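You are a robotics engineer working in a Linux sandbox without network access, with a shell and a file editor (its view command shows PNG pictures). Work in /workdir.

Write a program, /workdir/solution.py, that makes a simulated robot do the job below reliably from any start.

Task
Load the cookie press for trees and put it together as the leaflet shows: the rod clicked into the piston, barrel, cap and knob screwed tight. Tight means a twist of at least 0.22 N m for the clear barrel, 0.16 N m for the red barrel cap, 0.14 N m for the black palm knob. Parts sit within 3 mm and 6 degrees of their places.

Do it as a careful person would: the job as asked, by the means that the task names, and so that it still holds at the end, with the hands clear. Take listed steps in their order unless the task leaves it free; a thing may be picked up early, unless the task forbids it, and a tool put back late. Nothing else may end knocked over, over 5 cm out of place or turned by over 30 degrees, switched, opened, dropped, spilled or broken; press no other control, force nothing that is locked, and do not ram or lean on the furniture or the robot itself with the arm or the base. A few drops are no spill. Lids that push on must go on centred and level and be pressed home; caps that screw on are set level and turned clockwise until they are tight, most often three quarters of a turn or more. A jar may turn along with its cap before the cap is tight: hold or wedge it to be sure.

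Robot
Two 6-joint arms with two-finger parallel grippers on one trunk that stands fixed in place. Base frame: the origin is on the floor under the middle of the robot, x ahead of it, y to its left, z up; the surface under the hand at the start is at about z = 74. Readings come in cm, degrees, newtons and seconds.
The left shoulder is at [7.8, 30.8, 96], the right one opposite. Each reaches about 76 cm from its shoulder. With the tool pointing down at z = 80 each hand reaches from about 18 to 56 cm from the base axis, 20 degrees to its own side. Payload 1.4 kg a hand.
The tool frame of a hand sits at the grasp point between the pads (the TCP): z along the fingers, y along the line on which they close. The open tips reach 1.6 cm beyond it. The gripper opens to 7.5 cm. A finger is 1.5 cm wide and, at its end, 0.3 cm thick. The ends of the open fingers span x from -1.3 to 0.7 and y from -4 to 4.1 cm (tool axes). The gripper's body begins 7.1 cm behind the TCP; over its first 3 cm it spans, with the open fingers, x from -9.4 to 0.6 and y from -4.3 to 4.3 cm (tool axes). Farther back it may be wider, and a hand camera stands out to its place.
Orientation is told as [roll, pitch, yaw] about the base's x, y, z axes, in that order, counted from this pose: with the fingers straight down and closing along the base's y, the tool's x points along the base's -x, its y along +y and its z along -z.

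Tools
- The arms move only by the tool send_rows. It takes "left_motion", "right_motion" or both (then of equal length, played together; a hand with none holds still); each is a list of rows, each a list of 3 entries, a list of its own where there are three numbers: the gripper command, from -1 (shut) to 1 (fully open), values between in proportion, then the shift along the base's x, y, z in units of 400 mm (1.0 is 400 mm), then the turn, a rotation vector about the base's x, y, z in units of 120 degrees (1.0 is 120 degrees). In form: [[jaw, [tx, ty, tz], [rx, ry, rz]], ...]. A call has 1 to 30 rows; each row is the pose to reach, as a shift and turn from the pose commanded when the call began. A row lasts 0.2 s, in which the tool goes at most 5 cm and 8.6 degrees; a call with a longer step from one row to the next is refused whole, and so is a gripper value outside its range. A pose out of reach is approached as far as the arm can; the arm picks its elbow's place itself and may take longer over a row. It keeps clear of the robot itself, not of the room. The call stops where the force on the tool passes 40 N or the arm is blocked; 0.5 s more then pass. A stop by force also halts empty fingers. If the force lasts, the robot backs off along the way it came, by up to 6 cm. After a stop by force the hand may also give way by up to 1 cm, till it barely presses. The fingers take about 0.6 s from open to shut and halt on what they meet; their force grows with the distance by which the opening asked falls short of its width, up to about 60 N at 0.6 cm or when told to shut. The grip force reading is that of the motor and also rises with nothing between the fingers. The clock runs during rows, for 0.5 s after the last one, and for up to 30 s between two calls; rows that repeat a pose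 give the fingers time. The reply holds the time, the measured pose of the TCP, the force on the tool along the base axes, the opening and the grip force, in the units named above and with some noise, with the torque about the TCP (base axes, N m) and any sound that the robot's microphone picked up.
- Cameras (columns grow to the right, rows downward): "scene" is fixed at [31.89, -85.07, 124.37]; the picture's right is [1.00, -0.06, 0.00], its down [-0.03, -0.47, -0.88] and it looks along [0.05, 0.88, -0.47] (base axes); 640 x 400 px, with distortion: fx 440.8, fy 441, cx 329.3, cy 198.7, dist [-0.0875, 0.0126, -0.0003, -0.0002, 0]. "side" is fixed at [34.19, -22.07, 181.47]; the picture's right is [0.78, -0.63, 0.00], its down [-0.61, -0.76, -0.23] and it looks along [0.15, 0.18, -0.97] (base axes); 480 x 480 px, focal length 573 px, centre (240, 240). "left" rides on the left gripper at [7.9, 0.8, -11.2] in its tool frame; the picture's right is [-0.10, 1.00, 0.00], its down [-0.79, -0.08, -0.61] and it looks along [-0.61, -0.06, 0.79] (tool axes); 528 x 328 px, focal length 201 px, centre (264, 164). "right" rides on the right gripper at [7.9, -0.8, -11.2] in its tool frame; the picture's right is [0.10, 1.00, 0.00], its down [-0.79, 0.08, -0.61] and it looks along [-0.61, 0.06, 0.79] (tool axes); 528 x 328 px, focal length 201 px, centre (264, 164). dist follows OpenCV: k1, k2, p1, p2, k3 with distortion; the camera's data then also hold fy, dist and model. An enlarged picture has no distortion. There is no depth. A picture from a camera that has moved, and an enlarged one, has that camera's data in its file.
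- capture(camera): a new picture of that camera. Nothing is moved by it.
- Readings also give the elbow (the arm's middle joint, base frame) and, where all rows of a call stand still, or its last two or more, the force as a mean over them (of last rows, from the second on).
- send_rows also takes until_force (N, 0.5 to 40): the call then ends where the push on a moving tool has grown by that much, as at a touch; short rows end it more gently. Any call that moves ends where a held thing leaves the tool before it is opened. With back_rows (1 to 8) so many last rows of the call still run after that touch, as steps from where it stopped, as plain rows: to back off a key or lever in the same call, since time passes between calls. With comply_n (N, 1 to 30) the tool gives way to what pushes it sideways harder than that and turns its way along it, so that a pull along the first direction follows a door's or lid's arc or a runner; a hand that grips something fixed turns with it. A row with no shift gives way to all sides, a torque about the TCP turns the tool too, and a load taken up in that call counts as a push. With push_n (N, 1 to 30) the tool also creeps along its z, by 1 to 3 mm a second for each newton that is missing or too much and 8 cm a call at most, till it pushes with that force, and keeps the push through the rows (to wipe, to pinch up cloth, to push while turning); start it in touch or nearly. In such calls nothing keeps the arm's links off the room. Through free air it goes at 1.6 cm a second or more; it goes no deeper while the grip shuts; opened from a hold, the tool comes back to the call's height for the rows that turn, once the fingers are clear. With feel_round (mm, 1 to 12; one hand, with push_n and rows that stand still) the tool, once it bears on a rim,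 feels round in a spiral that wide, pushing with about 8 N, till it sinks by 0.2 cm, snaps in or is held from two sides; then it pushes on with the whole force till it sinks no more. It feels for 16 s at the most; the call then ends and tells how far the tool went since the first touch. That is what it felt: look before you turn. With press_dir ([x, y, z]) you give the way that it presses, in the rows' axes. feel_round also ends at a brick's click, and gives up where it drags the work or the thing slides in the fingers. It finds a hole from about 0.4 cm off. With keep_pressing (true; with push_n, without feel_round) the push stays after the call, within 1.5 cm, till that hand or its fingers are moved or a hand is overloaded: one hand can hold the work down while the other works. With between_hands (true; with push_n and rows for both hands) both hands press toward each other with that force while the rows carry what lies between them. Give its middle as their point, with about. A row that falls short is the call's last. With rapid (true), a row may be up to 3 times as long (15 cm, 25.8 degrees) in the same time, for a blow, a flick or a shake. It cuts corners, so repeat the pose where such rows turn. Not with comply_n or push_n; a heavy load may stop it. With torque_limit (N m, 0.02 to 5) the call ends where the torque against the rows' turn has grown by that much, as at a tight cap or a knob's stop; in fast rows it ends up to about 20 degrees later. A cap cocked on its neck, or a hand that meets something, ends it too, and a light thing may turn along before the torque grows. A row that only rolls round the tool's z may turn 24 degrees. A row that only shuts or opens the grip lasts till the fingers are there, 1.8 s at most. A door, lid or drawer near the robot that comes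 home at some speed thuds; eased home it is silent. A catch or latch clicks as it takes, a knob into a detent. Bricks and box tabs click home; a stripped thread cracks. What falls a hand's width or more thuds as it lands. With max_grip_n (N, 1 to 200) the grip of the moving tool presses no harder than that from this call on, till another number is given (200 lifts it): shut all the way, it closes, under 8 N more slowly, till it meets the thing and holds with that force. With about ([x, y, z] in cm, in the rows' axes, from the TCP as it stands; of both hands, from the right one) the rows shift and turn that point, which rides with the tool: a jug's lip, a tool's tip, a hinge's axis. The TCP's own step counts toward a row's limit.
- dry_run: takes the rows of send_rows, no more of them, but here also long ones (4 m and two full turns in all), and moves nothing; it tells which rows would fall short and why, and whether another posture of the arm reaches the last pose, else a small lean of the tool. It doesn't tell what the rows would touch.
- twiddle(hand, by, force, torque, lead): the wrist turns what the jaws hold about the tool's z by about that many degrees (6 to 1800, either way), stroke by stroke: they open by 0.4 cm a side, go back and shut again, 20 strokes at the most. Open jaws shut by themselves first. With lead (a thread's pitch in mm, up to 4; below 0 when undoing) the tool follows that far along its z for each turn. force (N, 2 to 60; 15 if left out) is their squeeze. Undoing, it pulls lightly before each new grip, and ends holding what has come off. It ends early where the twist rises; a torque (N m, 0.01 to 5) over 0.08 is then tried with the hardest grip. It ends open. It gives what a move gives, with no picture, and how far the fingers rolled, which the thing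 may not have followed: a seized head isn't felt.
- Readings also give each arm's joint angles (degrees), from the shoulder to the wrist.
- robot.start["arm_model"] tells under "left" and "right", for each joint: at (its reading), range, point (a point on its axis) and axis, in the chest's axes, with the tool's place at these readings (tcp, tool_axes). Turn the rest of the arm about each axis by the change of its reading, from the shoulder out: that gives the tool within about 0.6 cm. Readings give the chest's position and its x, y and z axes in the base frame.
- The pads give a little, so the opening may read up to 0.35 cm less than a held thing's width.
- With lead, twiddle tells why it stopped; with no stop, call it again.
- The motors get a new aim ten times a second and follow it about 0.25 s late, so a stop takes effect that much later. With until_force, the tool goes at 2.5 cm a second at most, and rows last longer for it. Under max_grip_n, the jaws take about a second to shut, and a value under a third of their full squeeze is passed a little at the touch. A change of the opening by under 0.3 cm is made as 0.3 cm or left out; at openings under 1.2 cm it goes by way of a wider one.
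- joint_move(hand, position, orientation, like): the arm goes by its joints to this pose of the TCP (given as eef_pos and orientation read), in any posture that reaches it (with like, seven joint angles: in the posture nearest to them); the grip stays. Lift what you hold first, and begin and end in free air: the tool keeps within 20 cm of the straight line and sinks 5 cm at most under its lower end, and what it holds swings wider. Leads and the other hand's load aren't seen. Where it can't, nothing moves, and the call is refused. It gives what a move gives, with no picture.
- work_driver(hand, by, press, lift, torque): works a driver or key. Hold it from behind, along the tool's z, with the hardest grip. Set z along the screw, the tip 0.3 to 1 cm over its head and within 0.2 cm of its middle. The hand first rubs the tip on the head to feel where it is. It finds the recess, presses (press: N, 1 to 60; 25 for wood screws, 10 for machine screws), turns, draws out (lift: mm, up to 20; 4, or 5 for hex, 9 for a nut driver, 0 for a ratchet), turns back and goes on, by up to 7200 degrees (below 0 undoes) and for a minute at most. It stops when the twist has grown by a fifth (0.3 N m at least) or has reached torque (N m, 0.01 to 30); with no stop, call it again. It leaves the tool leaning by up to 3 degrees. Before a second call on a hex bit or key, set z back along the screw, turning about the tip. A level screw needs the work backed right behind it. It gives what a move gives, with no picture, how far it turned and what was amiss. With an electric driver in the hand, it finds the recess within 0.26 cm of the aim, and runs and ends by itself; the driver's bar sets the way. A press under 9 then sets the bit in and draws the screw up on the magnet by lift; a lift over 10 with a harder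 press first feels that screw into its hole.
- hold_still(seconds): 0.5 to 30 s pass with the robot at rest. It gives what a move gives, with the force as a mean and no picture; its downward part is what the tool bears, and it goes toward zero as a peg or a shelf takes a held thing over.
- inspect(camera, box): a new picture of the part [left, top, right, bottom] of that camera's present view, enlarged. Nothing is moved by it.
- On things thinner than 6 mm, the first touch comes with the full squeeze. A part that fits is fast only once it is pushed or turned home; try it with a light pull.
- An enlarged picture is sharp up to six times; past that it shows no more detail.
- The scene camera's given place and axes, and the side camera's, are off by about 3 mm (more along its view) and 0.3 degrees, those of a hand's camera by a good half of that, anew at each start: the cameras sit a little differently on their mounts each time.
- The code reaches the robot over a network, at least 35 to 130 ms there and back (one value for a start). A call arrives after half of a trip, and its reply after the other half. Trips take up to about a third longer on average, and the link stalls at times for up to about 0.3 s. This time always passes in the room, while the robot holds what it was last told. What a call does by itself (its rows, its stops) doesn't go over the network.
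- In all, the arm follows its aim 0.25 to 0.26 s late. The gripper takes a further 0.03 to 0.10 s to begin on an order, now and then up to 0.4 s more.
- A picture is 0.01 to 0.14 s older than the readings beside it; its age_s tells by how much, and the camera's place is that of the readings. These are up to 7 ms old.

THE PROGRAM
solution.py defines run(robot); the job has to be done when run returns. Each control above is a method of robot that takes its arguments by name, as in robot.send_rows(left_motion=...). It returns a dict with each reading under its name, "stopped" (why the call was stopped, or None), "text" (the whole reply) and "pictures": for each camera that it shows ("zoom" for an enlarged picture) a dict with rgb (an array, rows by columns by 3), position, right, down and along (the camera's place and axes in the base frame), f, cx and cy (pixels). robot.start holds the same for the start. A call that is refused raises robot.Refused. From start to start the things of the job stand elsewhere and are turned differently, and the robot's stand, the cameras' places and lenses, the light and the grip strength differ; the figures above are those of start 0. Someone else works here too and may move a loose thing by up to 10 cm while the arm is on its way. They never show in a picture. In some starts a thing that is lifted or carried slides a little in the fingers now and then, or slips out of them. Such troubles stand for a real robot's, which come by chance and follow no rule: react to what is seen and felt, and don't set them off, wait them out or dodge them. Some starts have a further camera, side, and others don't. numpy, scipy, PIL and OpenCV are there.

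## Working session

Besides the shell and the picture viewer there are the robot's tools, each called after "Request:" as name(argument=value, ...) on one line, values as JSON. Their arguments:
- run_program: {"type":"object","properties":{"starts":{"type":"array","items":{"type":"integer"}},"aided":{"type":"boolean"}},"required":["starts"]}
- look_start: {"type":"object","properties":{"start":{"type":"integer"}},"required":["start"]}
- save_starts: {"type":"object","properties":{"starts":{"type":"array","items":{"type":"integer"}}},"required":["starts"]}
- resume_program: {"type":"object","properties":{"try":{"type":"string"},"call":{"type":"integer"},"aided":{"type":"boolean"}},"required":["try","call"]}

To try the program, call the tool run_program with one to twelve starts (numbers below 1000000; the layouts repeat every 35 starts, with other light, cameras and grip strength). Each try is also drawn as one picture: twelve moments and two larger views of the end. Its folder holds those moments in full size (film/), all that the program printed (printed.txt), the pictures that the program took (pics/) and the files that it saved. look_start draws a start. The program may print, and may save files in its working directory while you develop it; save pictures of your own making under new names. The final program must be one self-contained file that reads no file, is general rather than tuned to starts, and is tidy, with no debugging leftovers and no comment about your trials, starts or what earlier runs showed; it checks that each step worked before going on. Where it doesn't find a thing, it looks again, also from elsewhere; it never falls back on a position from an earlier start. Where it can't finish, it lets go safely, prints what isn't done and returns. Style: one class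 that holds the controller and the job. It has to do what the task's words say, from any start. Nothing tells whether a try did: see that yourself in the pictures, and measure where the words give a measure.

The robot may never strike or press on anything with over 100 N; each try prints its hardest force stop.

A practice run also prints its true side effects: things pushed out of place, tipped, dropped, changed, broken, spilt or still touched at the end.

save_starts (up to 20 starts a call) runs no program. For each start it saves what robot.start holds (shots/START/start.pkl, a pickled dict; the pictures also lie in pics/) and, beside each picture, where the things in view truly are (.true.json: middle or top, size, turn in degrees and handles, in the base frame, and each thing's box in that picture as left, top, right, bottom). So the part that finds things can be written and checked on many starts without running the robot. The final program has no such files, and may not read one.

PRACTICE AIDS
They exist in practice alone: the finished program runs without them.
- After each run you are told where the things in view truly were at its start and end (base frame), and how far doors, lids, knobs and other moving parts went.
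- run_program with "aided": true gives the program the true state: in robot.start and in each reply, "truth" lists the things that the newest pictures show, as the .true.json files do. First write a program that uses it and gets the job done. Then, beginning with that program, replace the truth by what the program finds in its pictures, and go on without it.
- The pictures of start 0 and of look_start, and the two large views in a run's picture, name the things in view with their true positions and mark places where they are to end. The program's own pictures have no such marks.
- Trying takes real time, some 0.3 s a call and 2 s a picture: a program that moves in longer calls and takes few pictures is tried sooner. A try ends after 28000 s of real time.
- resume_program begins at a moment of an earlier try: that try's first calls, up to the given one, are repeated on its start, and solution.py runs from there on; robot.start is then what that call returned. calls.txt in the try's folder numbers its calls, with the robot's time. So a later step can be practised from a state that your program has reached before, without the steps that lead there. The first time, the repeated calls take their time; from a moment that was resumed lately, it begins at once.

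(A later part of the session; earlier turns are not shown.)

```bash
cd /workdir; cat src/p7_job.py
```

```text
    # ---- fitting parts together

    def on_axis(self, guide, height):
        p, R = self.pose(guide)
        return p + height * R[:, 2]

    def height(self, name, guide):
        """How high a part's foot is along its guide."""
        p, R = self.pose(guide)
        return (self.pose(name)[0] - p) @ R[:, 2]

    def lowest_foot(self, hand, fit):
        """How low the held part can go before the fingers meet the rim."""
        if fit.rim is None:
            return fit.seat
        p, R = self.frames[self.arms[hand].held].pose
        spheres = hand_spheres(fit.width + 0.8)
        return max(fit.seat, fit.rim + 0.25 - ((spheres[:, :3] - p) @ R[:, 2] - spheres[:, 3]).min())

    def check_fit(self, hand, guide):
        """Measures the held part and its guide; the clear barrel needs a second point of view."""
        self.check_load(hand)
        self.check(hand, guide)
        for name in ("barrel", "ring") if self.arms[hand].held == "barrel" else ():
            self.look("scene", name)

    def line_up(self, hand, fit):
        """Holds the part just above its entry, in line with its guide."""
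        for rise, tolerance in ((0.9, 0.25), (0.5, 0.15), (0.45, 0.08)):
            height = max(fit.entry, self.lowest_foot(hand, fit) - 0.2) + rise
            self.settle(hand, self.holding(hand, self.on_axis(fit.guide, height)), tolerance)
            if tolerance > 0.1:
                self.check_fit(hand, fit.guide)

    def hover(self, hand, fit, height):
        """Holds the part right over its guide, to be dropped in. False if it won't stay there."""
        for _ in range(3):
            self.settle(hand, self.holding(hand, self.on_axis(fit.guide, height)), 0.08, 0.4)
            self.check_fit(hand, fit.guide)
            if np.linalg.norm((self.pose(self.arms[hand].held)[0] - self.on_axis(fit.guide, height))[:2]) < 0.13:
                return True
        return False

    def sink(self, hand, fit, depth):
        """Lowers the held part along its guide to this height. False if it catches on the way."""
        arm = self.arms[hand]
        for _ in range(25):
            height = self.height(arm.held, fit.guide)
            if height < depth + (0.25 if arm.force[2] > 4 else 0.12):
                return True
            if arm.force[2] > 4 and not self.wiggle(hand, fit, max(height - 0.35, depth + 0.25)):
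                return self.height(arm.held, fit.guide) < depth + 0.4
            goal = max(depth, self.height(arm.held, fit.guide) - 1.5)
            self.glide(hand, self.holding(hand, self.on_axis(fit.guide, goal)), 0.5)
        return False

    def wiggle(self, hand, fit, depth):
        """Feels round in a spiral under a light push. True if the part has dropped to this height."""
        arm = self.arms[hand]
        self.relax(hand)
        start, share = self.pose(hand), np.linspace(0, 1, 40)
        self.push(hand, 4)
        for inner, outer in ((0, 0.3), (0.3, 0.5), (0.5, 0.7)):
            offsets = np.interp(share, [0, 0.1, 0.9, 1], [0, inner, outer, 0])[:, None] * heading(14 * share)
            path = joint_readings(arm, start[0] + offsets, np.tile(start[1], (len(share), 1, 1)))[0]
            self.follow(hand, pressing(arm, path, -4 * UP), 0.3)
            if self.height(arm.held, fit.guide) < depth:
                break
        dropped = self.height(arm.held, fit.guide) < depth
        self.relax(hand)
        return dropped

    def insert(self, name):
        """Fetches a part and lowers it into its place, or as far as the fingers allow."""
        fit = FITS[name]
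        self.scan("scene")
        self.find("ring")
        depth = fit.seat if fit.rim is None else max(fit.seat, fit.rim - SHAPES[name].height + 1)
        goal = ((self.on_axis(fit.guide, depth), np.eye(3)), fit.entry + 2.5 - depth,
                [part for part in self.stack("ring") if part != "rod"])
        hand = self.fetch(name, goal)
        self.bring(hand, *goal)
        self.check(hand, fit.guide)
        self.look("scene", name)
        for _ in range(3):
            self.line_up(hand, fit)
            depth = self.lowest_foot(hand, fit)
            if self.hover(hand, fit, depth) if depth > fit.entry else self.sink(hand, fit, depth):
                return hand
            self.glide(hand, self.holding(hand, self.on_axis(fit.guide, fit.entry + 1.5)), 1)
        raise Trouble(f"the {name} does not go in")

    def join(self, name, base, height, play):
        """From now on a part sits on the base, at this height and within so much play."""
        self.add(name, base, (height * UP, np.eye(3)), [play, play, 0.1, play / 6, play / 6, 0])

    def in_place(self, name, base, seat, tolerance=0.3):
        """Looks whether a part is on the stack, as it may be after a step has gone wrong."""
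        self.find("ring")
        if self.root(name) == "ring":
            self.check("scene", *self.stack("ring"))
            if missed([self.look(camera, name) for camera in CAMERAS]):
                self.lose(name)
        self.find(name)
        if self.root(name) == name and self.seated(name, base, seat, tolerance):
            self.join(name, base, self.height(name, base), 0.05)
        return self.root(name) == "ring"

    def tip_out(self):
        """Turns the ring over, low above the table, so that a disc that has caught in it falls out."""
        self.attach("disc", "ring")
        mouths = unit(heading(np.arange(0, 360, 30) * DEG) - 0.7 * UP)
        goals = [((spot + 11 * UP, along(mouth)), 0, []) for spot in self.free_spots("ring", 3) for mouth in mouths]
        plan = self.choose("ring", self.pose("ring"), holds(2, 0.6, 52, 42), goals)
        if not plan:
            raise Trouble("no hand can tip the disc out of the ring")
        self.take("ring", plan)
        self.bring(plan.hand, *plan.goal)
        for rise in (2, -2):
            self.shift(plan.hand, rise * UP, 4.7)
        self.lose("disc")
        self.fallen.add("disc")
        self.scan("scene")
        self.place_ring()

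    def drop_in(self, name, play):
        """Puts in a part that needs no force, and sees that it has come to rest at its seat."""
        fit = FITS[name]
        if not self.in_place(name, fit.guide, fit.seat):
            if name == "disc" == self.root(name) and np.linalg.norm(self.pose(name)[0] - self.on_axis("ring", 2)) < 2:
                self.tip_out()
                raise Trouble("the disc had caught in the ring")
            hand = self.insert(name)
            self.let_go(hand, 0.8)
            self.join(name, fit.guide, fit.seat, play)
            self.loosen(name, [0, 0, 0.25, 0.04, 0.04, 0])
            self.retreat(hand)
            self.check(hand, fit.guide)
        self.confirm_seat(name, fit.guide, fit.seat)

    def seated(self, name, base, seat, tolerance=0.3):
        (p, R), axis = self.pose(name), self.pose(base)[1][:, 2]
        height = self.height(name, base)
        return (abs(height - seat) < tolerance and angle_between(R[:, 2], axis) < 5 * DEG
                and np.linalg.norm(p - self.on_axis(base, height)) < 0.6)

    def confirm_seat(self, name, base, seat):
        if not any([self.look(camera, name) for camera in CAMERAS]) or not self.seated(name, base, seat):
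            self.lose(name)
            raise Trouble(f"the {name} does not sit in its place")

    def click_rod(self):
        """Pushes the rod home from above; held at a slant, it is stood in the socket and taken anew."""
        if self.root("rod") == "ring":
            return self.confirm_seat("rod", "piston", FITS["rod"].seat)
        hand = self.insert("rod")
        if self.pose(hand)[1][2, 2] > -np.cos(38 * DEG):
            self.let_go(hand, 2)
            self.retreat(hand)
            self.check(hand, "rod")
            hand = self.insert("rod")
        clicked = False
        for force in (13, 17, 21, 24):
            pushing = self.push(hand, force)
            clicked = "snap" in str(self.reading.get("heard"))
            if clicked or not pushing:
                break
        self.relax(hand)
        if not clicked:
            raise Trouble("the rod does not click into the piston")
        self.let_go(hand, 2)
        self.join("rod", "piston", FITS["rod"].seat, 0.02)
        self.loosen("piston", [0.06, 0.06, 0.02, 0.005, 0.005, 0])
        self.retreat(hand)
        self.check(hand, "rod", "barrel")

    # ---- screwing

    def wind(self, hand, name, angle, push, pace=3.0):
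        """Turns the hand about a part's axis, pressing down meanwhile. False if it is stopped."""
        arm, centre, start = self.arms[hand], self.pose(name)[0], self.pose(hand)
        p, R = spun((centre, np.eye(3)), shifted(start, -centre),
                    np.linspace(0, angle, 2 + int(abs(angle) / (4 * DEG))))
        path = pressing(arm, joint_readings(arm, p, R)[0], -push * UP)
        return self.follow(hand, np.vstack([np.linspace(arm.aim, path[0], 6), path]), pace)

    def facing(self, hand, name, shift=0):
        """A frame at an upright part's foot, from which the spins of this hand are counted."""
        p = self.pose(name)[0] + shift
        out = p - self.arms[hand].foot
        return p, turn(np.arctan2(out[1], out[0]) * UP)

    def spin(self, hand, name):
        across = self.pose(hand)[1][:, 1] @ self.facing(hand, name)[1]
        return np.arctan2(-across[0], across[1])

    def grips(self, hand, name, spins, shift=0):
        """The tool's poses for screwing a part at these spins."""
        return spun(self.facing(hand, name, shift), THREADS[name].grip, spins)

    def grip(self, hand, name, spin, rise=0.0):
        return tuple(part[0] for part in self.grips(hand, name, [spin], rise * UP))

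    def headroom(self, name):
        """How far a hand that screws a part has to rise to be clear of the stack."""
        top = max(self.on_axis(part, SHAPES[part].height)[2] for part in self.stack(name))
        return top + TIP + 1.5 - compose(self.pose(name), THREADS[name].grip)[0][2]

    def steadyings(self, helper, screw, hoist):
        """The ways in which the helping hand can grip the hoisted stack, with its arm's spheres."""
        arm, pose = self.arms[helper], self.facing(helper, screw.steadied, hoist)
        opening = min(FITS[screw.steadied].width + 3, FULL_OPENING)
        for hold in screw.steadying:
            merit = np.minimum(*(self.merits(helper, pose, invert(shifted(hold, back * UP)), opening, 0,
                                             self.stack("ring")) for back in (0, 5)))
            angles = joint_readings(arm, *spun(pose, invert(hold), SPINS))[0]
            for k in np.flatnonzero(merit > -np.inf):
                yield merit[k], (hold, SPINS[k], opening), arm_spheres(arm, angles[k:k + 1], hand_spheres(opening))

    def turning_plans(self, hand, name):
        """Ways for this hand to screw a part: its arc of spins, the door through which it comes
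        and goes, the hoist, how the other hand steadies the stack, and the arc of the last stroke."""
        screw, arm, stack = THREADS[name], self.arms[hand], self.stack(name)

        def merits(shift):
            return self.merits(hand, self.facing(hand, name, shift), screw.grip, FULL_OPENING, 0, stack)

        free, doors = merits(0) > -np.inf, merits(self.headroom(name) * UP)
        for rise, pull in screw.hoists:
            hoist = rise * UP - pull * self.facing(hand, name)[1][:, 0]
            if pull and self.gap_at(self.pose("ring")[0] + np.linspace(rise * UP, hoist, 4), stack).min() < 4.5:
                continue
            aloft = merits(hoist) > -np.inf
            turning = arm_spheres(arm, joint_readings(arm, *self.grips(hand, name, SPINS, hoist))[0],
                                  hand_spheres(FITS[name].width + 2))
            for merit, steadying, spheres in self.steadyings(other_hand(hand), screw, hoist):
                room = aloft & (gaps_to(spheres, *turning) > 1)
                plan = widest_arc(free if rise else room, doors)
                last = plan and widest_arc(room & (plan.arc[0] <= SPINS) & (SPINS <= plan.arc[1]), 0 * SPINS)
                if last:
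                    plan.merit = (merit + 1.5 * plan.merit + 2 * min(last.merit, 70 * DEG) - rise / 30 - pull / 8
                                  + self.in_grip(hand, name, plan.arc))
                    plan.hand, plan.hoist, plan.steadying, plan.last = hand, hoist, steadying, last.arc
                    yield plan

    def in_grip(self, hand, name, arc):
        """Whether the hand is round the part already, as it has to be for screwing."""
        spin, (p, R) = self.spin(hand, name), self.pose(hand)
        goal = self.grip(hand, name, spin)
        return (arc[0] - 4 * DEG < spin < arc[1] + 4 * DEG and np.linalg.norm(p - goal[0]) < 2
                and angle_between(R[:, 2], goal[1][:, 2]) < 8 * DEG)

    def come_round(self, hand, name, door):
        """Brings the open hand down round a part that is to be screwed."""
        self.set_jaw(hand, FITS[name].width + 2)
        self.travel(hand, self.grip(hand, name, door, self.headroom(name) + 0.5))
        self.check(hand, name)
        self.settle(hand, self.grip(hand, name, door, self.headroom(name) - 0.5), 0.3)
        self.glide(hand, self.grip(hand, name, door, 0.8))

    def swivel(self, hand, name, spin):
        """Lets go of a part that is being screwed on, and turns the open hand round it to this spin."""
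        arm = self.arms[hand]
        self.let_go(hand, FITS[name].width + 2 - arm.opening)
        self.loosen(self.root(name), [0.3, 0.3, 0.02, 0, 0, 0])
        self.check(hand, name)
        path = joint_readings(arm, *self.grips(hand, name, np.linspace(self.spin(hand, name), spin, 40)))[0]
        if not self.follow(hand, np.vstack([arm.angles, path]), 3):
            raise Trouble(f"the {hand} hand can't turn round the {name}")

    def regrip(self, hand, name, spin):
        self.swivel(hand, name, spin)
        self.check(hand, name, THREADS[name].base)
        self.settle(hand, self.grip(hand, name, spin), 0.15)
        self.clasp(hand, FITS[name].width, 60)

    def steady(self, helper, name, hold, spin, opening):
        """The helping hand comes in from the side and grips the part."""
        def goal(back):
            p, R = self.facing(helper, name)
            return compose((p, R @ turn(spin * UP)), invert(shifted(hold, back * UP)))

        self.set_jaw(helper, opening)
        self.travel(helper, goal(5))
        for back in (2.5, 0):
            if not self.verify([helper], self.stack(name), (0.05, 0.5)):
                raise Trouble(f"the {helper} hand does not see the {name}")
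            self.glide(helper, goal(back), 1.2)
        self.settle(helper, goal(0), 0.1)
        self.clasp(helper, FITS[name].width, 60)

    def hoist(self, hand, name, shift):
        """Lifts the whole stack by a part that has been screwed on, and holds it upright."""
        self.relax(hand)
        self.site = np.r_[self.pose("ring")[0][:2], TABLE_Z]
        self.attach("ring", hand)
        self.arms[hand].held = "ring"
        self.loosen("ring", [0.1, 0.1, 0.1, DEG, DEG, 0])
        self.shift(hand, shift[2] * UP)
        self.check_load(hand)
        if missed([self.look(camera, "ring") for camera in (hand, "scene")]):
            self.attach(name, hand)
            self.arms[hand].held = name
            self.add("ring", None, (self.site, np.eye(3)), [0.5, 0.5, 0.03, 0.004, 0.004, 0])
            raise Trouble(f"the {name} has not taken its thread")
        self.settle(hand, self.holding(hand, self.site + shift), 0.4, 1)

    def stand_stack(self, hand):
        """Takes the hoisted stack back to its site."""
        self.relax(hand)
        self.release(other_hand(hand))
        self.glide(hand, self.holding(hand, np.r_[self.site[:2], self.pose("ring")[0][2]]))
        self.lower(hand, (self.site, np.eye(3)))

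    def tighten(self, hand, name, arc):
        """Turns a part on in short steps against the other hand, and a little further once it is
        tight. True if it is."""
        screw, arm, twists, tight = THREADS[name], self.arms[hand], [0, 0], 0
        while tight < 4 and self.spin(hand, name) - arc[0] > 4 * DEG and len(twists) < 22:
            if not self.wind(hand, name, -6 * DEG, 0 if arm.held else 12, 1.0):
                break
            twists.append(arm.torque[2])
            if np.mean(twists[-3:]) > screw.twist:
                tight += 4 if twists[-1] > 0.45 else 1
        return tight > 0

    def last_stroke(self, name, plan):
        """Tightens a part that has been run down its thread. True if it is tight."""
        self.regrip(plan.hand, name, plan.last[1])
        if not plan.hoist.any():
            return self.tighten(plan.hand, name, plan.last)
        self.hoist(plan.hand, name, plan.hoist)
        self.steady(other_hand(plan.hand), THREADS[name].steadied, *plan.steadying)
        tight = self.tighten(plan.hand, name, plan.last)
        self.stand_stack(plan.hand)
        return tight

    def release(self, hand):
        """Lets go and takes the hand out of the way."""
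        if self.arms[hand].jaw == -1:
            self.let_go(hand, 2.5)
        self.retreat(hand)
        self.park(hand)

    def mind_ends(self):
        """The barrel's ends look alike, but only the lower one takes the ring's thread."""
        if self.height("barrel", "ring") < THREADS["barrel"].seat + 0.25:
            frame = self.frames["barrel"]
            if frame.parent == "ring":
                self.attach("barrel", None)
            frame.pose = upended(SHAPES["barrel"], frame.pose)
            self.loosen("barrel", [0.05] * 3 + [0] * 3)
            self.loosen("ring", [0.6, 0.6, 0, 0, 0, 0])
            self.barrel_top = -UP
            raise Trouble("the barrel is the wrong way up")

    def set_on_thread(self, name):
        screw, hand = THREADS[name], self.insert(name)
        self.push(hand, 6)
        if name == "barrel":
            self.relax(hand)
            self.check_fit(hand, "ring")
            self.mind_ends()
        self.let_go(hand, 2)
        self.join(name, screw.base, screw.seat + screw.pitch * screw.turns, 0.05)
        self.loosen(name, [0, 0, 0.2, 0, 0, 0])
        self.turns_left[name] = screw.turns

    def run_down(self, hand, name, arc):
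        """Turns a part stroke by stroke by the turns that are left of its thread."""
        screw, shares = THREADS[name], [0.5, 0.9, 0.1] * 2
        while self.turns_left[name] > 0.05:
            left = self.turns_left[name] * 2 * np.pi
            stroke = min(np.ptp(arc), left)
            first = arc[0] + stroke + shares[0] * (np.ptp(arc) - stroke)
            self.regrip(hand, name, first)
            if name == "barrel" and self.turns_left[name] > screw.turns - 0.7:
                self.mind_ends()
            if not self.wind(hand, name, -stroke, 4 if name == "knob" else 10):
                shares.pop(0)
            if not shares:
                raise Trouble(f"the {hand} hand can't turn the {name}")
            self.turns_left[name] = max(left - max(first - self.spin(hand, name), 0.1), 0) / 2 / np.pi
            p, R = self.frames[name].pose
            fall = (left / 2 / np.pi - self.turns_left[name]) * screw.pitch
            self.frames[name].pose = p - min(fall, max(p[2] - screw.seat, 0)) * UP, R
            self.loosen(name, [0, 0, 0.1, 0, 0, 0])

    def screw_on(self, name):
        """Sets a part on its thread, screws it tight and sees that it has come down to its seat."""
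        screw = THREADS[name]
        if self.root(name) != "ring":
            self.find("ring")
            if name == "barrel" and np.linalg.norm(self.pose("ring")[0] - self.site) > 4:
                self.place_ring()
        if self.in_place(name, screw.base, screw.seat + 0.3, 0.6):
            self.turns_left.setdefault(name, screw.turns)
        else:
            self.set_on_thread(name)
        plan = best(plan for hand in HANDS for plan in self.turning_plans(hand, name))
        if not plan:
            raise Trouble(f"the hands have no room to turn the {name}")
        hand, helper = plan.hand, other_hand(plan.hand)
        self.release(helper)
        if not plan.hoist.any():
            self.release(hand)
            self.steady(helper, screw.steadied, *plan.steadying)
        if not self.in_grip(hand, name, plan.arc):
            self.retreat(hand)
            self.come_round(hand, name, plan.door)
        self.run_down(hand, name, plan.arc)
        tight = self.last_stroke(name, plan)
        self.swivel(hand, name, plan.door)
        self.retreat(hand)
        self.release(helper)
        self.loosen("ring", [0.5, 0.5, 0, 0, 0, 0])
        self.check(hand, *self.stack(name)[::-1])
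        if not tight:
            self.turns_left[name] = 0.5
            raise Trouble(f"the {name} is not tight yet")
        self.confirm_seat(name, screw.base, screw.seat)

    # ---- the job

    def survey(self):
        for camera in self.vantages(LOOKOUTS[:2]):
            self.scan(camera)
        self.find("leaflet")

    def place_ring(self):
        """Stands the foot ring where both hands can work on it."""
        self.find("ring")
        spots = self.free_spots("ring", 1)
        if not spots:
            raise Trouble("there is no room to work on the table")
        self.site = spots[0]
        if self.root("ring") in HANDS or np.linalg.norm(self.pose("ring")[0] - self.site) > 1.5:
            goal = self.site, np.eye(3)
            self.set_down(self.fetch("ring", (goal, 3, [])), goal)

    def recover(self):
        """Gets the hands clear after a step has gone wrong."""
        for hand, arm in self.arms.items():
            self.relax(hand)
        for hand, arm in self.arms.items():
            if not arm.held:
                self.let_go(hand, 2.5)
                self.retreat(hand)
        for hand, arm in self.arms.items():
            if arm.held == "ring" and "barrel" in self.stack(hand):
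                self.stand_stack(hand)
            self.retreat(hand)

    def attempt(self, title, step, *arguments):
        """Tries a step a few times. True once it has worked."""
        for count in range(8):
            try:
                self.variety = 0.3 * count
                if count:
                    self.recover()
                step(*arguments)
                return True
            except (Trouble, self.robot.Refused, ValueError, LookupError, cv2.error) as trouble:
                print(f"Trouble with '{title}': {trouble}")
        return False

    def steps(self):
        return [("look over the table", self.survey),
                ("stand the foot ring up", self.place_ring),
                ("lay the tree disc into the ring", self.drop_in, "disc", 0.05),
                ("screw the barrel tight", self.screw_on, "barrel"),
                ("load the dough", self.drop_in, "dough", 0.15),
                ("put the piston in", self.drop_in, "piston", 0.07),
                ("click the rod into the piston", self.click_rod),
                ("screw the cap tight", self.screw_on, "cap"),
                ("slide the collar on", self.drop_in, "collar", 0.03),
                ("screw the knob tight", self.screw_on, "knob")]

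    def work(self):
        left = self.steps()
        while left and self.attempt(*left[0]):
            left.pop(0)
        self.attempt("clear the hands", self.stand_back)
        print("Not done: " + "; ".join(step[0] for step in left) if left else "The cookie press is ready.")

    def stand_back(self):
        """Puts down whatever is still held and takes both hands away from the work."""
        self.recover()
        for hand, arm in self.arms.items():
            if arm.held:
                for spot in self.free_spots(arm.held, 1):
                    self.set_down(hand, (spot, np.eye(3)))
            self.park(hand)


def run(robot):
    CookiePress(robot).work()
```

```bash
cd /workdir; cat src/p6_grasp.py src/p5b_find.py
```

```text
    # ---- taking and setting down

    def merits(self, hand, pose, grip, opening, rise, ignore):
        """How well the hand can come down by the rise to each spin of a grip on a part."""
        p, R = spun(pose, grip, SPINS)
        raised = grounding(p, R, opening)
        stages = [joint_readings(self.arms[hand], p + np.outer(raised, UP) + share * rise * way_out(R), R)
                  for share in (0, 0.4, 1)]
        leeway = np.min([self.leeway(hand, *stage) for stage in stages], 0)
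        merit, usable = np.full(len(SPINS), -np.inf), np.flatnonzero(leeway > 3)
        if len(usable):
            spheres, ignore = hand_spheres(opening), [other_hand(hand), *ignore]
            gap = np.min([self.clearance(hand, angles[usable], spheres, ignore) for angles, _ in stages], 0)
            merit[usable] = (np.where(gap > 0.1, 2 * np.sqrt(np.clip(gap, 0, 2.5)), -np.inf)
                             + np.minimum(leeway[usable], 20) / 10
                             - abs(stages[0][0][usable, 4:]).sum(1) / 3)
        return merit - 4 * raised + self.variety * self.random.standard_normal(len(SPINS))

    def stance(self, hand, pose, hold, opening, rise, ignore):
        """The merit of the best way to have a part at this pose with this hold, and the tool's
        pose in the part's frame for it."""
        merit = self.merits(hand, pose, invert(hold), opening, rise, ignore)
        return merit.max(), turned(invert(hold), np.zeros(3), turn(SPINS[merit.argmax()] * UP))

    def choose(self, name, pose, choices, goals):
        """The best hand and hold to take a part from this pose to one of the goals, or None.
        A goal is a pose, the rise above it that is needed, and the parts to be ignored there."""
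        fit, plans = FITS[name], []
        ends = [pose, upended(SHAPES[name], pose)][:1 + fit.two_way]
        if name == "barrel":
            ends = [end for end in ends if end[1][:, 2] @ self.barrel_top > -0.3]
        near = self.stack(name) + ["holder"] * (name == "rod")
        opening = min(fit.width + 2, FULL_OPENING)
        for hand in HANDS:
            for rank, hold in enumerate(choices):
                takes = [self.stance(hand, end, hold, opening, 5, near) + (end,) for end in ends]
                merit, grip, end = max(takes, key=lambda take: take[0])
                for goal in goals if merit > -np.inf else ():
                    there = self.stance(hand, goal[0], hold, fit.width + 1, goal[1], [name] + goal[2])[0]
                    plans.append(Record(merit=merit + there - 0.3 * rank, hand=hand, grip=grip,
                                        pose=end, opening=opening, near=near, goal=goal))
        return best(plans)

    def check(self, camera, *names, needed=False):
        """Makes sure that a loose part or a stack is still about where it was, and measures it.
        Unless that is needed, it may be out of sight."""
        seen = self.verify([camera, "scene"], names)
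        if seen is False or needed and not seen:
            self.lose(self.root(names[0]))
            raise Trouble(f"the {names[0]} is not where it was")

    def check_load(self, hand):
        """Measures how the held part sits in the fingers, in which it may have slid."""
        name = self.arms[hand].held
        for doubt in (0.04, 0.5):
            self.loosen(name, [doubt, 0.02, doubt, 0.005, doubt / 3, 0.005])
            if any([self.look(hand, part) for part in self.stack(name)]):
                return
        raise Trouble(f"the {name} is not seen in the {hand} hand")

    def clasp(self, hand, width, squeeze):
        """Shuts the fingers on something that should be so wide."""
        arm = self.arms[hand]
        self.set_jaw(hand, 0, squeeze)
        if abs(arm.opening - width) > 0.45:
            raise Trouble(f"the {hand} hand shut to {arm.opening} cm instead of {width}")
        arm.width = arm.opening

    def take(self, name, plan):
        """Picks a part up as planned, looking at it anew on the way down."""
        hand, fit, frame = plan.hand, FITS[name], self.frames[name]
        frame.pose = plan.pose

        def above(rise):
            pose = compose(self.pose(name), plan.grip)
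            return shifted(pose, rise * way_out(pose[1]) + grounding(*pose, plan.opening) * UP)

        self.park(other_hand(hand))
        self.set_jaw(hand, plan.opening)
        self.travel(hand, above(5))
        self.scan(hand)
        if self.frames[name] is not frame or not frame.shape:
            raise Trouble(f"the {name} has been moved")
        self.check(hand, name, needed=True)
        self.look("scene", name)
        if self.clearance(hand, self.line(hand, above(5), above(0)), self.carried(hand), plan.near).min() < -0.3:
            raise Trouble(f"something is in the way to the {name}")
        self.glide(hand, above(1.2))
        self.check(hand, name)
        self.glide(hand, above(0), 0.6)
        self.settle(hand, above(0), 0.15, 1.5 if name in ("disc", "piston", "cap") else 0.5)
        if grounding(*above(-0.1), plan.opening) > 0.09:
            self.push(hand, 3)
        self.clasp(hand, fit.width, fit.squeeze)
        self.relax(hand)
        self.lift(hand, name, 5)

    def lift(self, hand, name, rise):
        """Lifts a part or a stack that the fingers have shut on."""
        self.attach(name, hand)
        self.arms[hand].held = name
        self.loosen(name, [0.1, 0.15, 0.1, 2 * DEG, 2 * DEG, 2 * DEG])
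        self.shift(hand, rise * UP)
        self.check_load(hand)

    def let_go(self, hand, margin=1.2):
        """Opens the fingers by the margin; what they held stays where it is."""
        arm = self.arms[hand]
        self.relax(hand)
        if arm.held:
            self.attach(arm.held, None)
            self.loosen(arm.held, [0.15, 0.15, 0.1, DEG, DEG, DEG])
            arm.held = None
        self.set_jaw(hand, arm.opening + margin)

    def holding(self, hand, point, axis=UP):
        """The tool's pose that puts the held part's foot at the point, with its axis as given."""
        p, R = self.pose(self.arms[hand].held)
        return shifted(turned(self.pose(hand), p, swing(R[:, 2], axis)), point - p)

    def bring(self, hand, goal, rise, ignore):
        """Carries the held part to so high above the goal."""
        arm = self.arms[hand]
        merit, grip = self.stance(hand, goal, self.frames[arm.held].pose, arm.width + 1, rise, ignore)
        if merit == -np.inf:
            raise Trouble(f"the {hand} hand can't bring the {arm.held} to its place")
        self.travel(hand, shifted(compose(goal, grip), rise * UP))
        self.check_load(hand)

    def lower(self, hand, goal):
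        """Lowers the held part onto the table at the goal, and lets it go."""
        arm, name, axis = self.arms[hand], self.arms[hand].held, goal[1][:, 2]
        self.glide(hand, self.holding(hand, goal[0] + 0.8 * UP, axis))
        self.check_load(hand)
        for _ in range(6):
            self.glide(hand, self.holding(hand, goal[0] - 0.25 * UP, axis), 0.4)
            if arm.force[2] > 1.5:
                break
        self.let_go(hand, 2)
        self.add(name, None, (np.r_[self.pose(name)[0][:2], goal[0][2]], goal[1]),
                 [0.3, 0.3, 0.03, 0.004, 0.004, 0.06 * (abs(axis[2]) < 0.5)])

    def set_down(self, hand, goal):
        """Carries the held part to a goal on the table and leaves it there."""
        name = self.arms[hand].held
        self.bring(hand, shifted(goal, 0.5 * UP), 3, [])
        self.lower(hand, goal)
        if name == "barrel" and self.barrel_top.any():
            self.barrel_top = goal[1][:, 2]
        self.retreat(hand)
        self.check(hand, *self.stack(name))

    def layovers(self, name):
        """Poses in which a part can rest on the free table."""
        shape, poses = SHAPES[name], []
        for spot in self.free_spots(name, 8):
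            poses.append((spot, np.eye(3)))
            for axis in heading(np.arange(0, 360, 45) * DEG) if name == "barrel" else ():
                poses.append((spot + shape.radius * UP - axis * shape.height / 2, along(axis)))
        return [pose for pose in poses
                if self.gap_at(body_spheres(shape, pose)[:, :3], self.stack(name)).min() > 1.5]

    def onward(self, name, pose, goal):
        """The merit of the best way on from a layover to the goal."""
        top, self.barrel_top = self.barrel_top, pose[1][:, 2] * self.barrel_top.any()
        plan = self.choose(name, pose, FITS[name].good, [goal])
        self.barrel_top = top
        return plan.merit if plan else -np.inf

    def serves(self, hand, goal):
        """Whether the part sits in the fingers in a way in which it can be brought to the goal."""
        arm = self.arms[hand]
        shape, hold = SHAPES[arm.held], self.frames[arm.held].pose
        return (any(np.linalg.norm(middle(shape, hold) - middle(shape, good)) < 1.5
                    and angle_between(hold[1][:, 2], good[1][:, 2]) < 20 * DEG
                    for good in FITS[arm.held].good)
                and self.stance(hand, goal[0], hold, arm.width + 1, *goal[1:])[0] > -np.inf)

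    def put_aside(self, hand, goal):
        """Sets the held part down where it can be taken with a better hold or by the other hand."""
        arm, plans = self.arms[hand], []
        for pose in self.layovers(arm.held):
            merit = self.stance(hand, shifted(pose, 0.5 * UP), self.frames[arm.held].pose, arm.width + 2, 3, [])[0]
            if merit > -np.inf:
                plans.append(Record(merit=merit + max(self.onward(arm.held, pose, goal), -20), pose=pose))
        if not plans:
            raise Trouble(f"the {hand} hand can't set the {arm.held} down")
        self.set_down(hand, best(plans).pose)

    def rollings(self, name):
        """Ways to lay the shut fingers over a lying part, by some overlap, and roll it towards their arm."""
        shape, pose = SHAPES[name], self.pose(name)
        for hand, overlap, end in product(HANDS, (1, 2, 3, 4), (pose, upended(shape, pose))):
            hold = np.array([shape.radius + 0.7, -shape.height / 2, TIP - overlap]), turn([-90 * DEG, 0, 0])
            p, R = spun(end, invert(hold), SPINS)
            merit = self.merits(hand, end, invert(hold), 0, 3, [name])
            merit[(R[:, 2, 0] > -0.75) | (R[:, 2, 2] > -0.25)] = -np.inf
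            k = merit.argmax()
            back = -unit(R[k, :, 2] * [1, 1, 0] + 1e-9)
            rolled = body_spheres(shape, shifted(pose, (overlap + 1.5) * back))[:, :3]
            if self.gap_at(rolled, [name]).min() > 0.5 and np.linalg.norm(p[k] - self.arms[hand].foot) > 50:
                yield Record(merit=merit[k] + overlap, hand=hand, grip=compose(invert(pose), (p[k], R[k])),
                             stroke=(2 * overlap + 2.5) * back - overlap * R[k, 2, 2] * UP,
                             roll=(overlap + 1.3) * back)

    def roll_closer(self, name):
        """Rolls a thick part that lies out of reach a little way in."""
        plan = SHAPES[name].radius > 2 and abs(self.pose(name)[1][2, 2]) < 0.5 and best(self.rollings(name))
        if not plan:
            raise Trouble(f"no hand can take the {name}")
        hand, arm = plan.hand, self.arms[plan.hand]
        self.park(other_hand(hand))
        self.set_jaw(hand, 0, 8)
        self.travel(hand, shifted(compose(self.pose(name), plan.grip), 3 * UP))
        self.check(hand, name, needed=True)
        start = compose(self.pose(name), plan.grip)
        self.settle(hand, start, 0.3)
        path = pressing(arm, self.line(hand, start, shifted(start, plan.stroke)), -4 * UP)
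        self.follow(hand, np.vstack([arm.aim, path]), 0.5)
        self.relax(hand)
        self.shift(hand, 4 * UP)
        self.add(name, None, shifted(self.pose(name), plan.roll), [1, 1, 0.03, 0.05, 0.05, 0.1])
        self.check(hand, name)

    def fetch(self, name, goal):
        """Gets a part into a hand that can take it to the goal, if need be by way of the table."""
        for _ in range(7):
            hand = self.root(name)
            if hand in HANDS and self.serves(hand, goal):
                return hand
            if hand in HANDS:
                self.put_aside(hand, goal)
                continue
            self.find(name)
            plan = self.choose(name, self.pose(name), FITS[name].good, [goal]) or self.choose(
                name, self.pose(name), FITS[name].spare,
                [(pose, 3, []) for pose in self.layovers(name) if self.onward(name, pose, goal) > -np.inf])
            if plan:
                self.take(name, plan)
            else:
                self.roll_closer(name)
        raise Trouble(f"the {name} can't be got into a hand")

    # ---- finding things

    def gap_at(self, points, ignore=()):
        """How far each point is from the nearest thing."""
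        return np.min([distance(bulk(SHAPES[name], self.pose(name)), points)
                       for name in self.parts() if name not in ignore] + [distance(TRUNK[0], points)], 0)

    def suppose(self, view, name, centre, R, slack):
        """Tracks a thing or its stack afresh, as showing in the picture where this place of its
        middle would. The slack tells how far it may be from resting level there."""
        shape, root = SHAPES[name], self.root(name)
        pose = centre - R[:, 2] * shape.height / 2, R
        if root != name:
            p, R_root = compose(pose, compose(invert(self.pose(name)), self.pose(root)))
            pose = p, turn(turn_vector(R_root))
        self.add(root, None, pose, [6, 6, 0.03 + slack, 0.004 + slack / 4, 0.004 + slack / 4, 0.1])
        across = along(centre - view.pose[0])[:, :2].T
        rows = across @ (lever(R[:, 2] * shape.height / 2) @ self.relation(name, view.camera))[:3]
        self.correct(rows, np.zeros(2), np.eye(2) * (1 if shape.flat else 0.4) ** 2)

    def rating(self, view, name, guess):
        """How well a guess at a thing's place fits a picture."""
        self.suppose(view, name, *guess)
        fit = self.fit(view, name)
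        self.forget(self.root(name))
        return 0 if fit is None or fit.match < 0.35 else fit.support - fit.surprise / 200 - 0.08 * guess[2]

    def hints(self, name):
        """Where other things suggest that the middle of this one is, and how it is turned."""
        known, hints = self.parts(), []
        if name in FITS and name in self.last_seen and FITS[name].guide in self.stack("ring"):
            hints.append((self.on_axis(FITS[name].guide, FITS[name].seat + SHAPES[name].height / 2), np.eye(3)))
        if name == "rod" and "holder" in known:
            hints.append((self.on_axis("holder", 6.1), np.eye(3)))
        for end in ("star", "heart") if name == "rack" and "disc" in known else ():
            if end in known:
                centre = np.r_[self.pose("disc")[0][:2], TABLE_Z + 0.3]
                x, y, _ = self.pose(end)[0] - centre
                hints.append((centre, turn(np.arctan2(y, x) * UP)))
        return hints

    def seek(self, view, name):
        """Searches a picture for a thing whose place is unknown, and takes a closer look."""
        shape, eye = SHAPES[name], self.pose(view.camera)[0]
        last = None if name in self.fallen else self.last_seen.get(self.root(name))
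        hubs, reach = ([arm.foot for arm in self.arms.values()], 76) if last is None else ([last], 16)

        def usable(centres):
            away = np.min([np.hypot(*(centres - hub)[:, :2].T) for hub in hubs], 0)
            plausible = (away < reach) & (unit(eye - centres)[:, 2] > 0.15) | shape.flat
            return plausible & ~self.hidden(eye, centres, name) & (self.gap_at(centres) > shape.half.min() / 2)

        view.pose = self.pose(view.camera)
        if self.root(name) == name:
            guesses = sightings(view, shape, rests(name, name in self.fallen), usable) + self.hints(name)
        else:
            height = self.height(name, self.root(name)) + shape.height / 2
            guesses = sightings(view, shape, [(height, np.eye(3))], usable)
        ratings = [self.rating(view, name, (*guess, 0)) for guess in guesses]
        for k in np.argsort(ratings)[:-3:-1]:
            if ratings[k] < 0.3:
                break
            centre, R = guesses[k]
            self.suppose(view, name, centre, R, 0.5)
            close = self.close_up(view.camera.split()[0], name) or view
            variants = [(centre, R, 0), (centre, R, 1)][:2 - shape.flat]
            if name == "rod" and R[2, 2] < 0.5:
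                variants.append((centre, R * [1, -1, -1], 0))
            scores = [self.rating(close, name, variant) for variant in variants]
            if max(scores) > 0.55:
                self.suppose(view, name, *variants[np.argmax(scores)])
                if self.measure(close, name):
                    self.unproven[self.root(name)] = eye
                    return
                self.forget(self.root(name))

    def verify(self, cameras, names, doubts=(0.05, 0.5, 2)):
        """Measures a loose part or a stack with the first camera that shows it, casting further
        round if it has shifted. False if it is not there, None if it is out of sight."""
        results = []
        for doubt in doubts:
            slack = min(doubt, 0.5)
            self.loosen(self.bottom(names[0]), [doubt, doubt, slack / 5, slack / 30, slack / 30, slack / 10])
            for camera in cameras:
                results += [self.look(camera, name) for name in names]
                if True in results:
                    return True
                if False in results and doubt == doubts[0]:
                    break
            if False not in results:
                return None
        return False

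    def scan(self, camera):
        """Measures the things in a camera's view, and seeks those whose places are unknown."""
        view = self.snap(camera)
        roots = [name for name in self.parts() if self.root(name) == name != "rack"]
        for root in roots:
            self.loosen(root, [0.03, 0.03, 0, 0, 0, 0])
        fits = {name: self.fit(view, name) for root in roots for name in self.stack(root)}
        clearest = sorted(filter(fits.get, fits), key=lambda name: -fits[name].support * fits[name].share)
        seen = {name: self.measure(view, name) for name in clearest}
        gone = {root: self.pose(root) for root in roots
                if missed([seen.get(name) for name in self.stack(root)])
                and self.verify([camera], self.stack(root), (0.05, 0.5)) is False}
        for root in gone:
            self.lose(root)
        for name in SHAPES:
            if name not in self.parts():
                self.seek(view, name)
        for root in gone.keys() - self.parts() - self.unproven.keys():
            self.add(root, None, gone[root], [0.2, 0.2, 0.05, 0.01, 0.01, 0.02])
        if camera in HANDS and list(seen.values()).count(True) > 1:
            view.pose = self.pose(view.camera)
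            self.table |= framed(view, GRID) & tinted(sample(view.colours, project(view, GRID)), "table")

    def vantages(self, lookouts):
        """Moves the hands from one lookout to the next, and yields each camera as it is ready."""
        for hand in HANDS:
            self.park(hand)
        yield "scene"
        for hand in HANDS:
            for lookout in lookouts:
                goal = station(hand, *lookout)
                if self.clearance(hand, joint_readings(self.arms[hand], *goal)[0][None], self.carried(hand)) > 2:
                    self.travel(hand, goal)
                    yield hand
            self.park(hand)

    def find(self, name):
        """Looks for a thing until its place is known: from where the cameras are, then from elsewhere."""
        if name in self.parts():
            return
        for cameras in (CAMERAS, self.vantages(LOOKOUTS), self.vantages(LOOKOUTS[::-1])):
            for camera in cameras:
                self.scan(camera)
                if name in self.parts():
                    return
            self.fallen.add(name)
        raise Trouble(f"the {name} is nowhere to be seen")

    def free_spots(self, name, count):
        """Some places on the table, the best first, with room to set a part down and take it again."""
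        rest = self.stack(name)
        own = np.min([distance(bulk(SHAPES[part], self.pose(part)), GRID) for part in rest], 0) < 2
        inland = ndimage.distance_transform_edt(ndimage.binary_closing(self.table | own, np.ones((2, 2))))
        room = np.minimum(self.gap_at(GRID + UP, rest), self.gap_at(GRID + 7 * UP, rest) - 2)
        near, far = np.sort([np.linalg.norm((GRID - arm.foot)[..., :2], axis=2)
                             for arm in self.arms.values()], 0)
        stretch = (np.maximum(near - 37, 0) + np.maximum(far - 43, 0) + far / 10
                   + 2 * np.maximum(29 - GRID[..., 0], 0))
        merit = np.minimum(room, 9) + np.minimum(inland, 7) - 0.7 * stretch
        merit[(inland < SHAPES[name].radius + 1.5) | (room < SHAPES[name].radius + 1.5)] = -np.inf
        spots = []
        while len(spots) < count and merit.max() > -np.inf:
            spots.append(GRID.reshape(-1, 3)[merit.argmax()])
            merit[np.linalg.norm(GRID - spots[-1], axis=2) < 5] = -np.inf
        return spots
```

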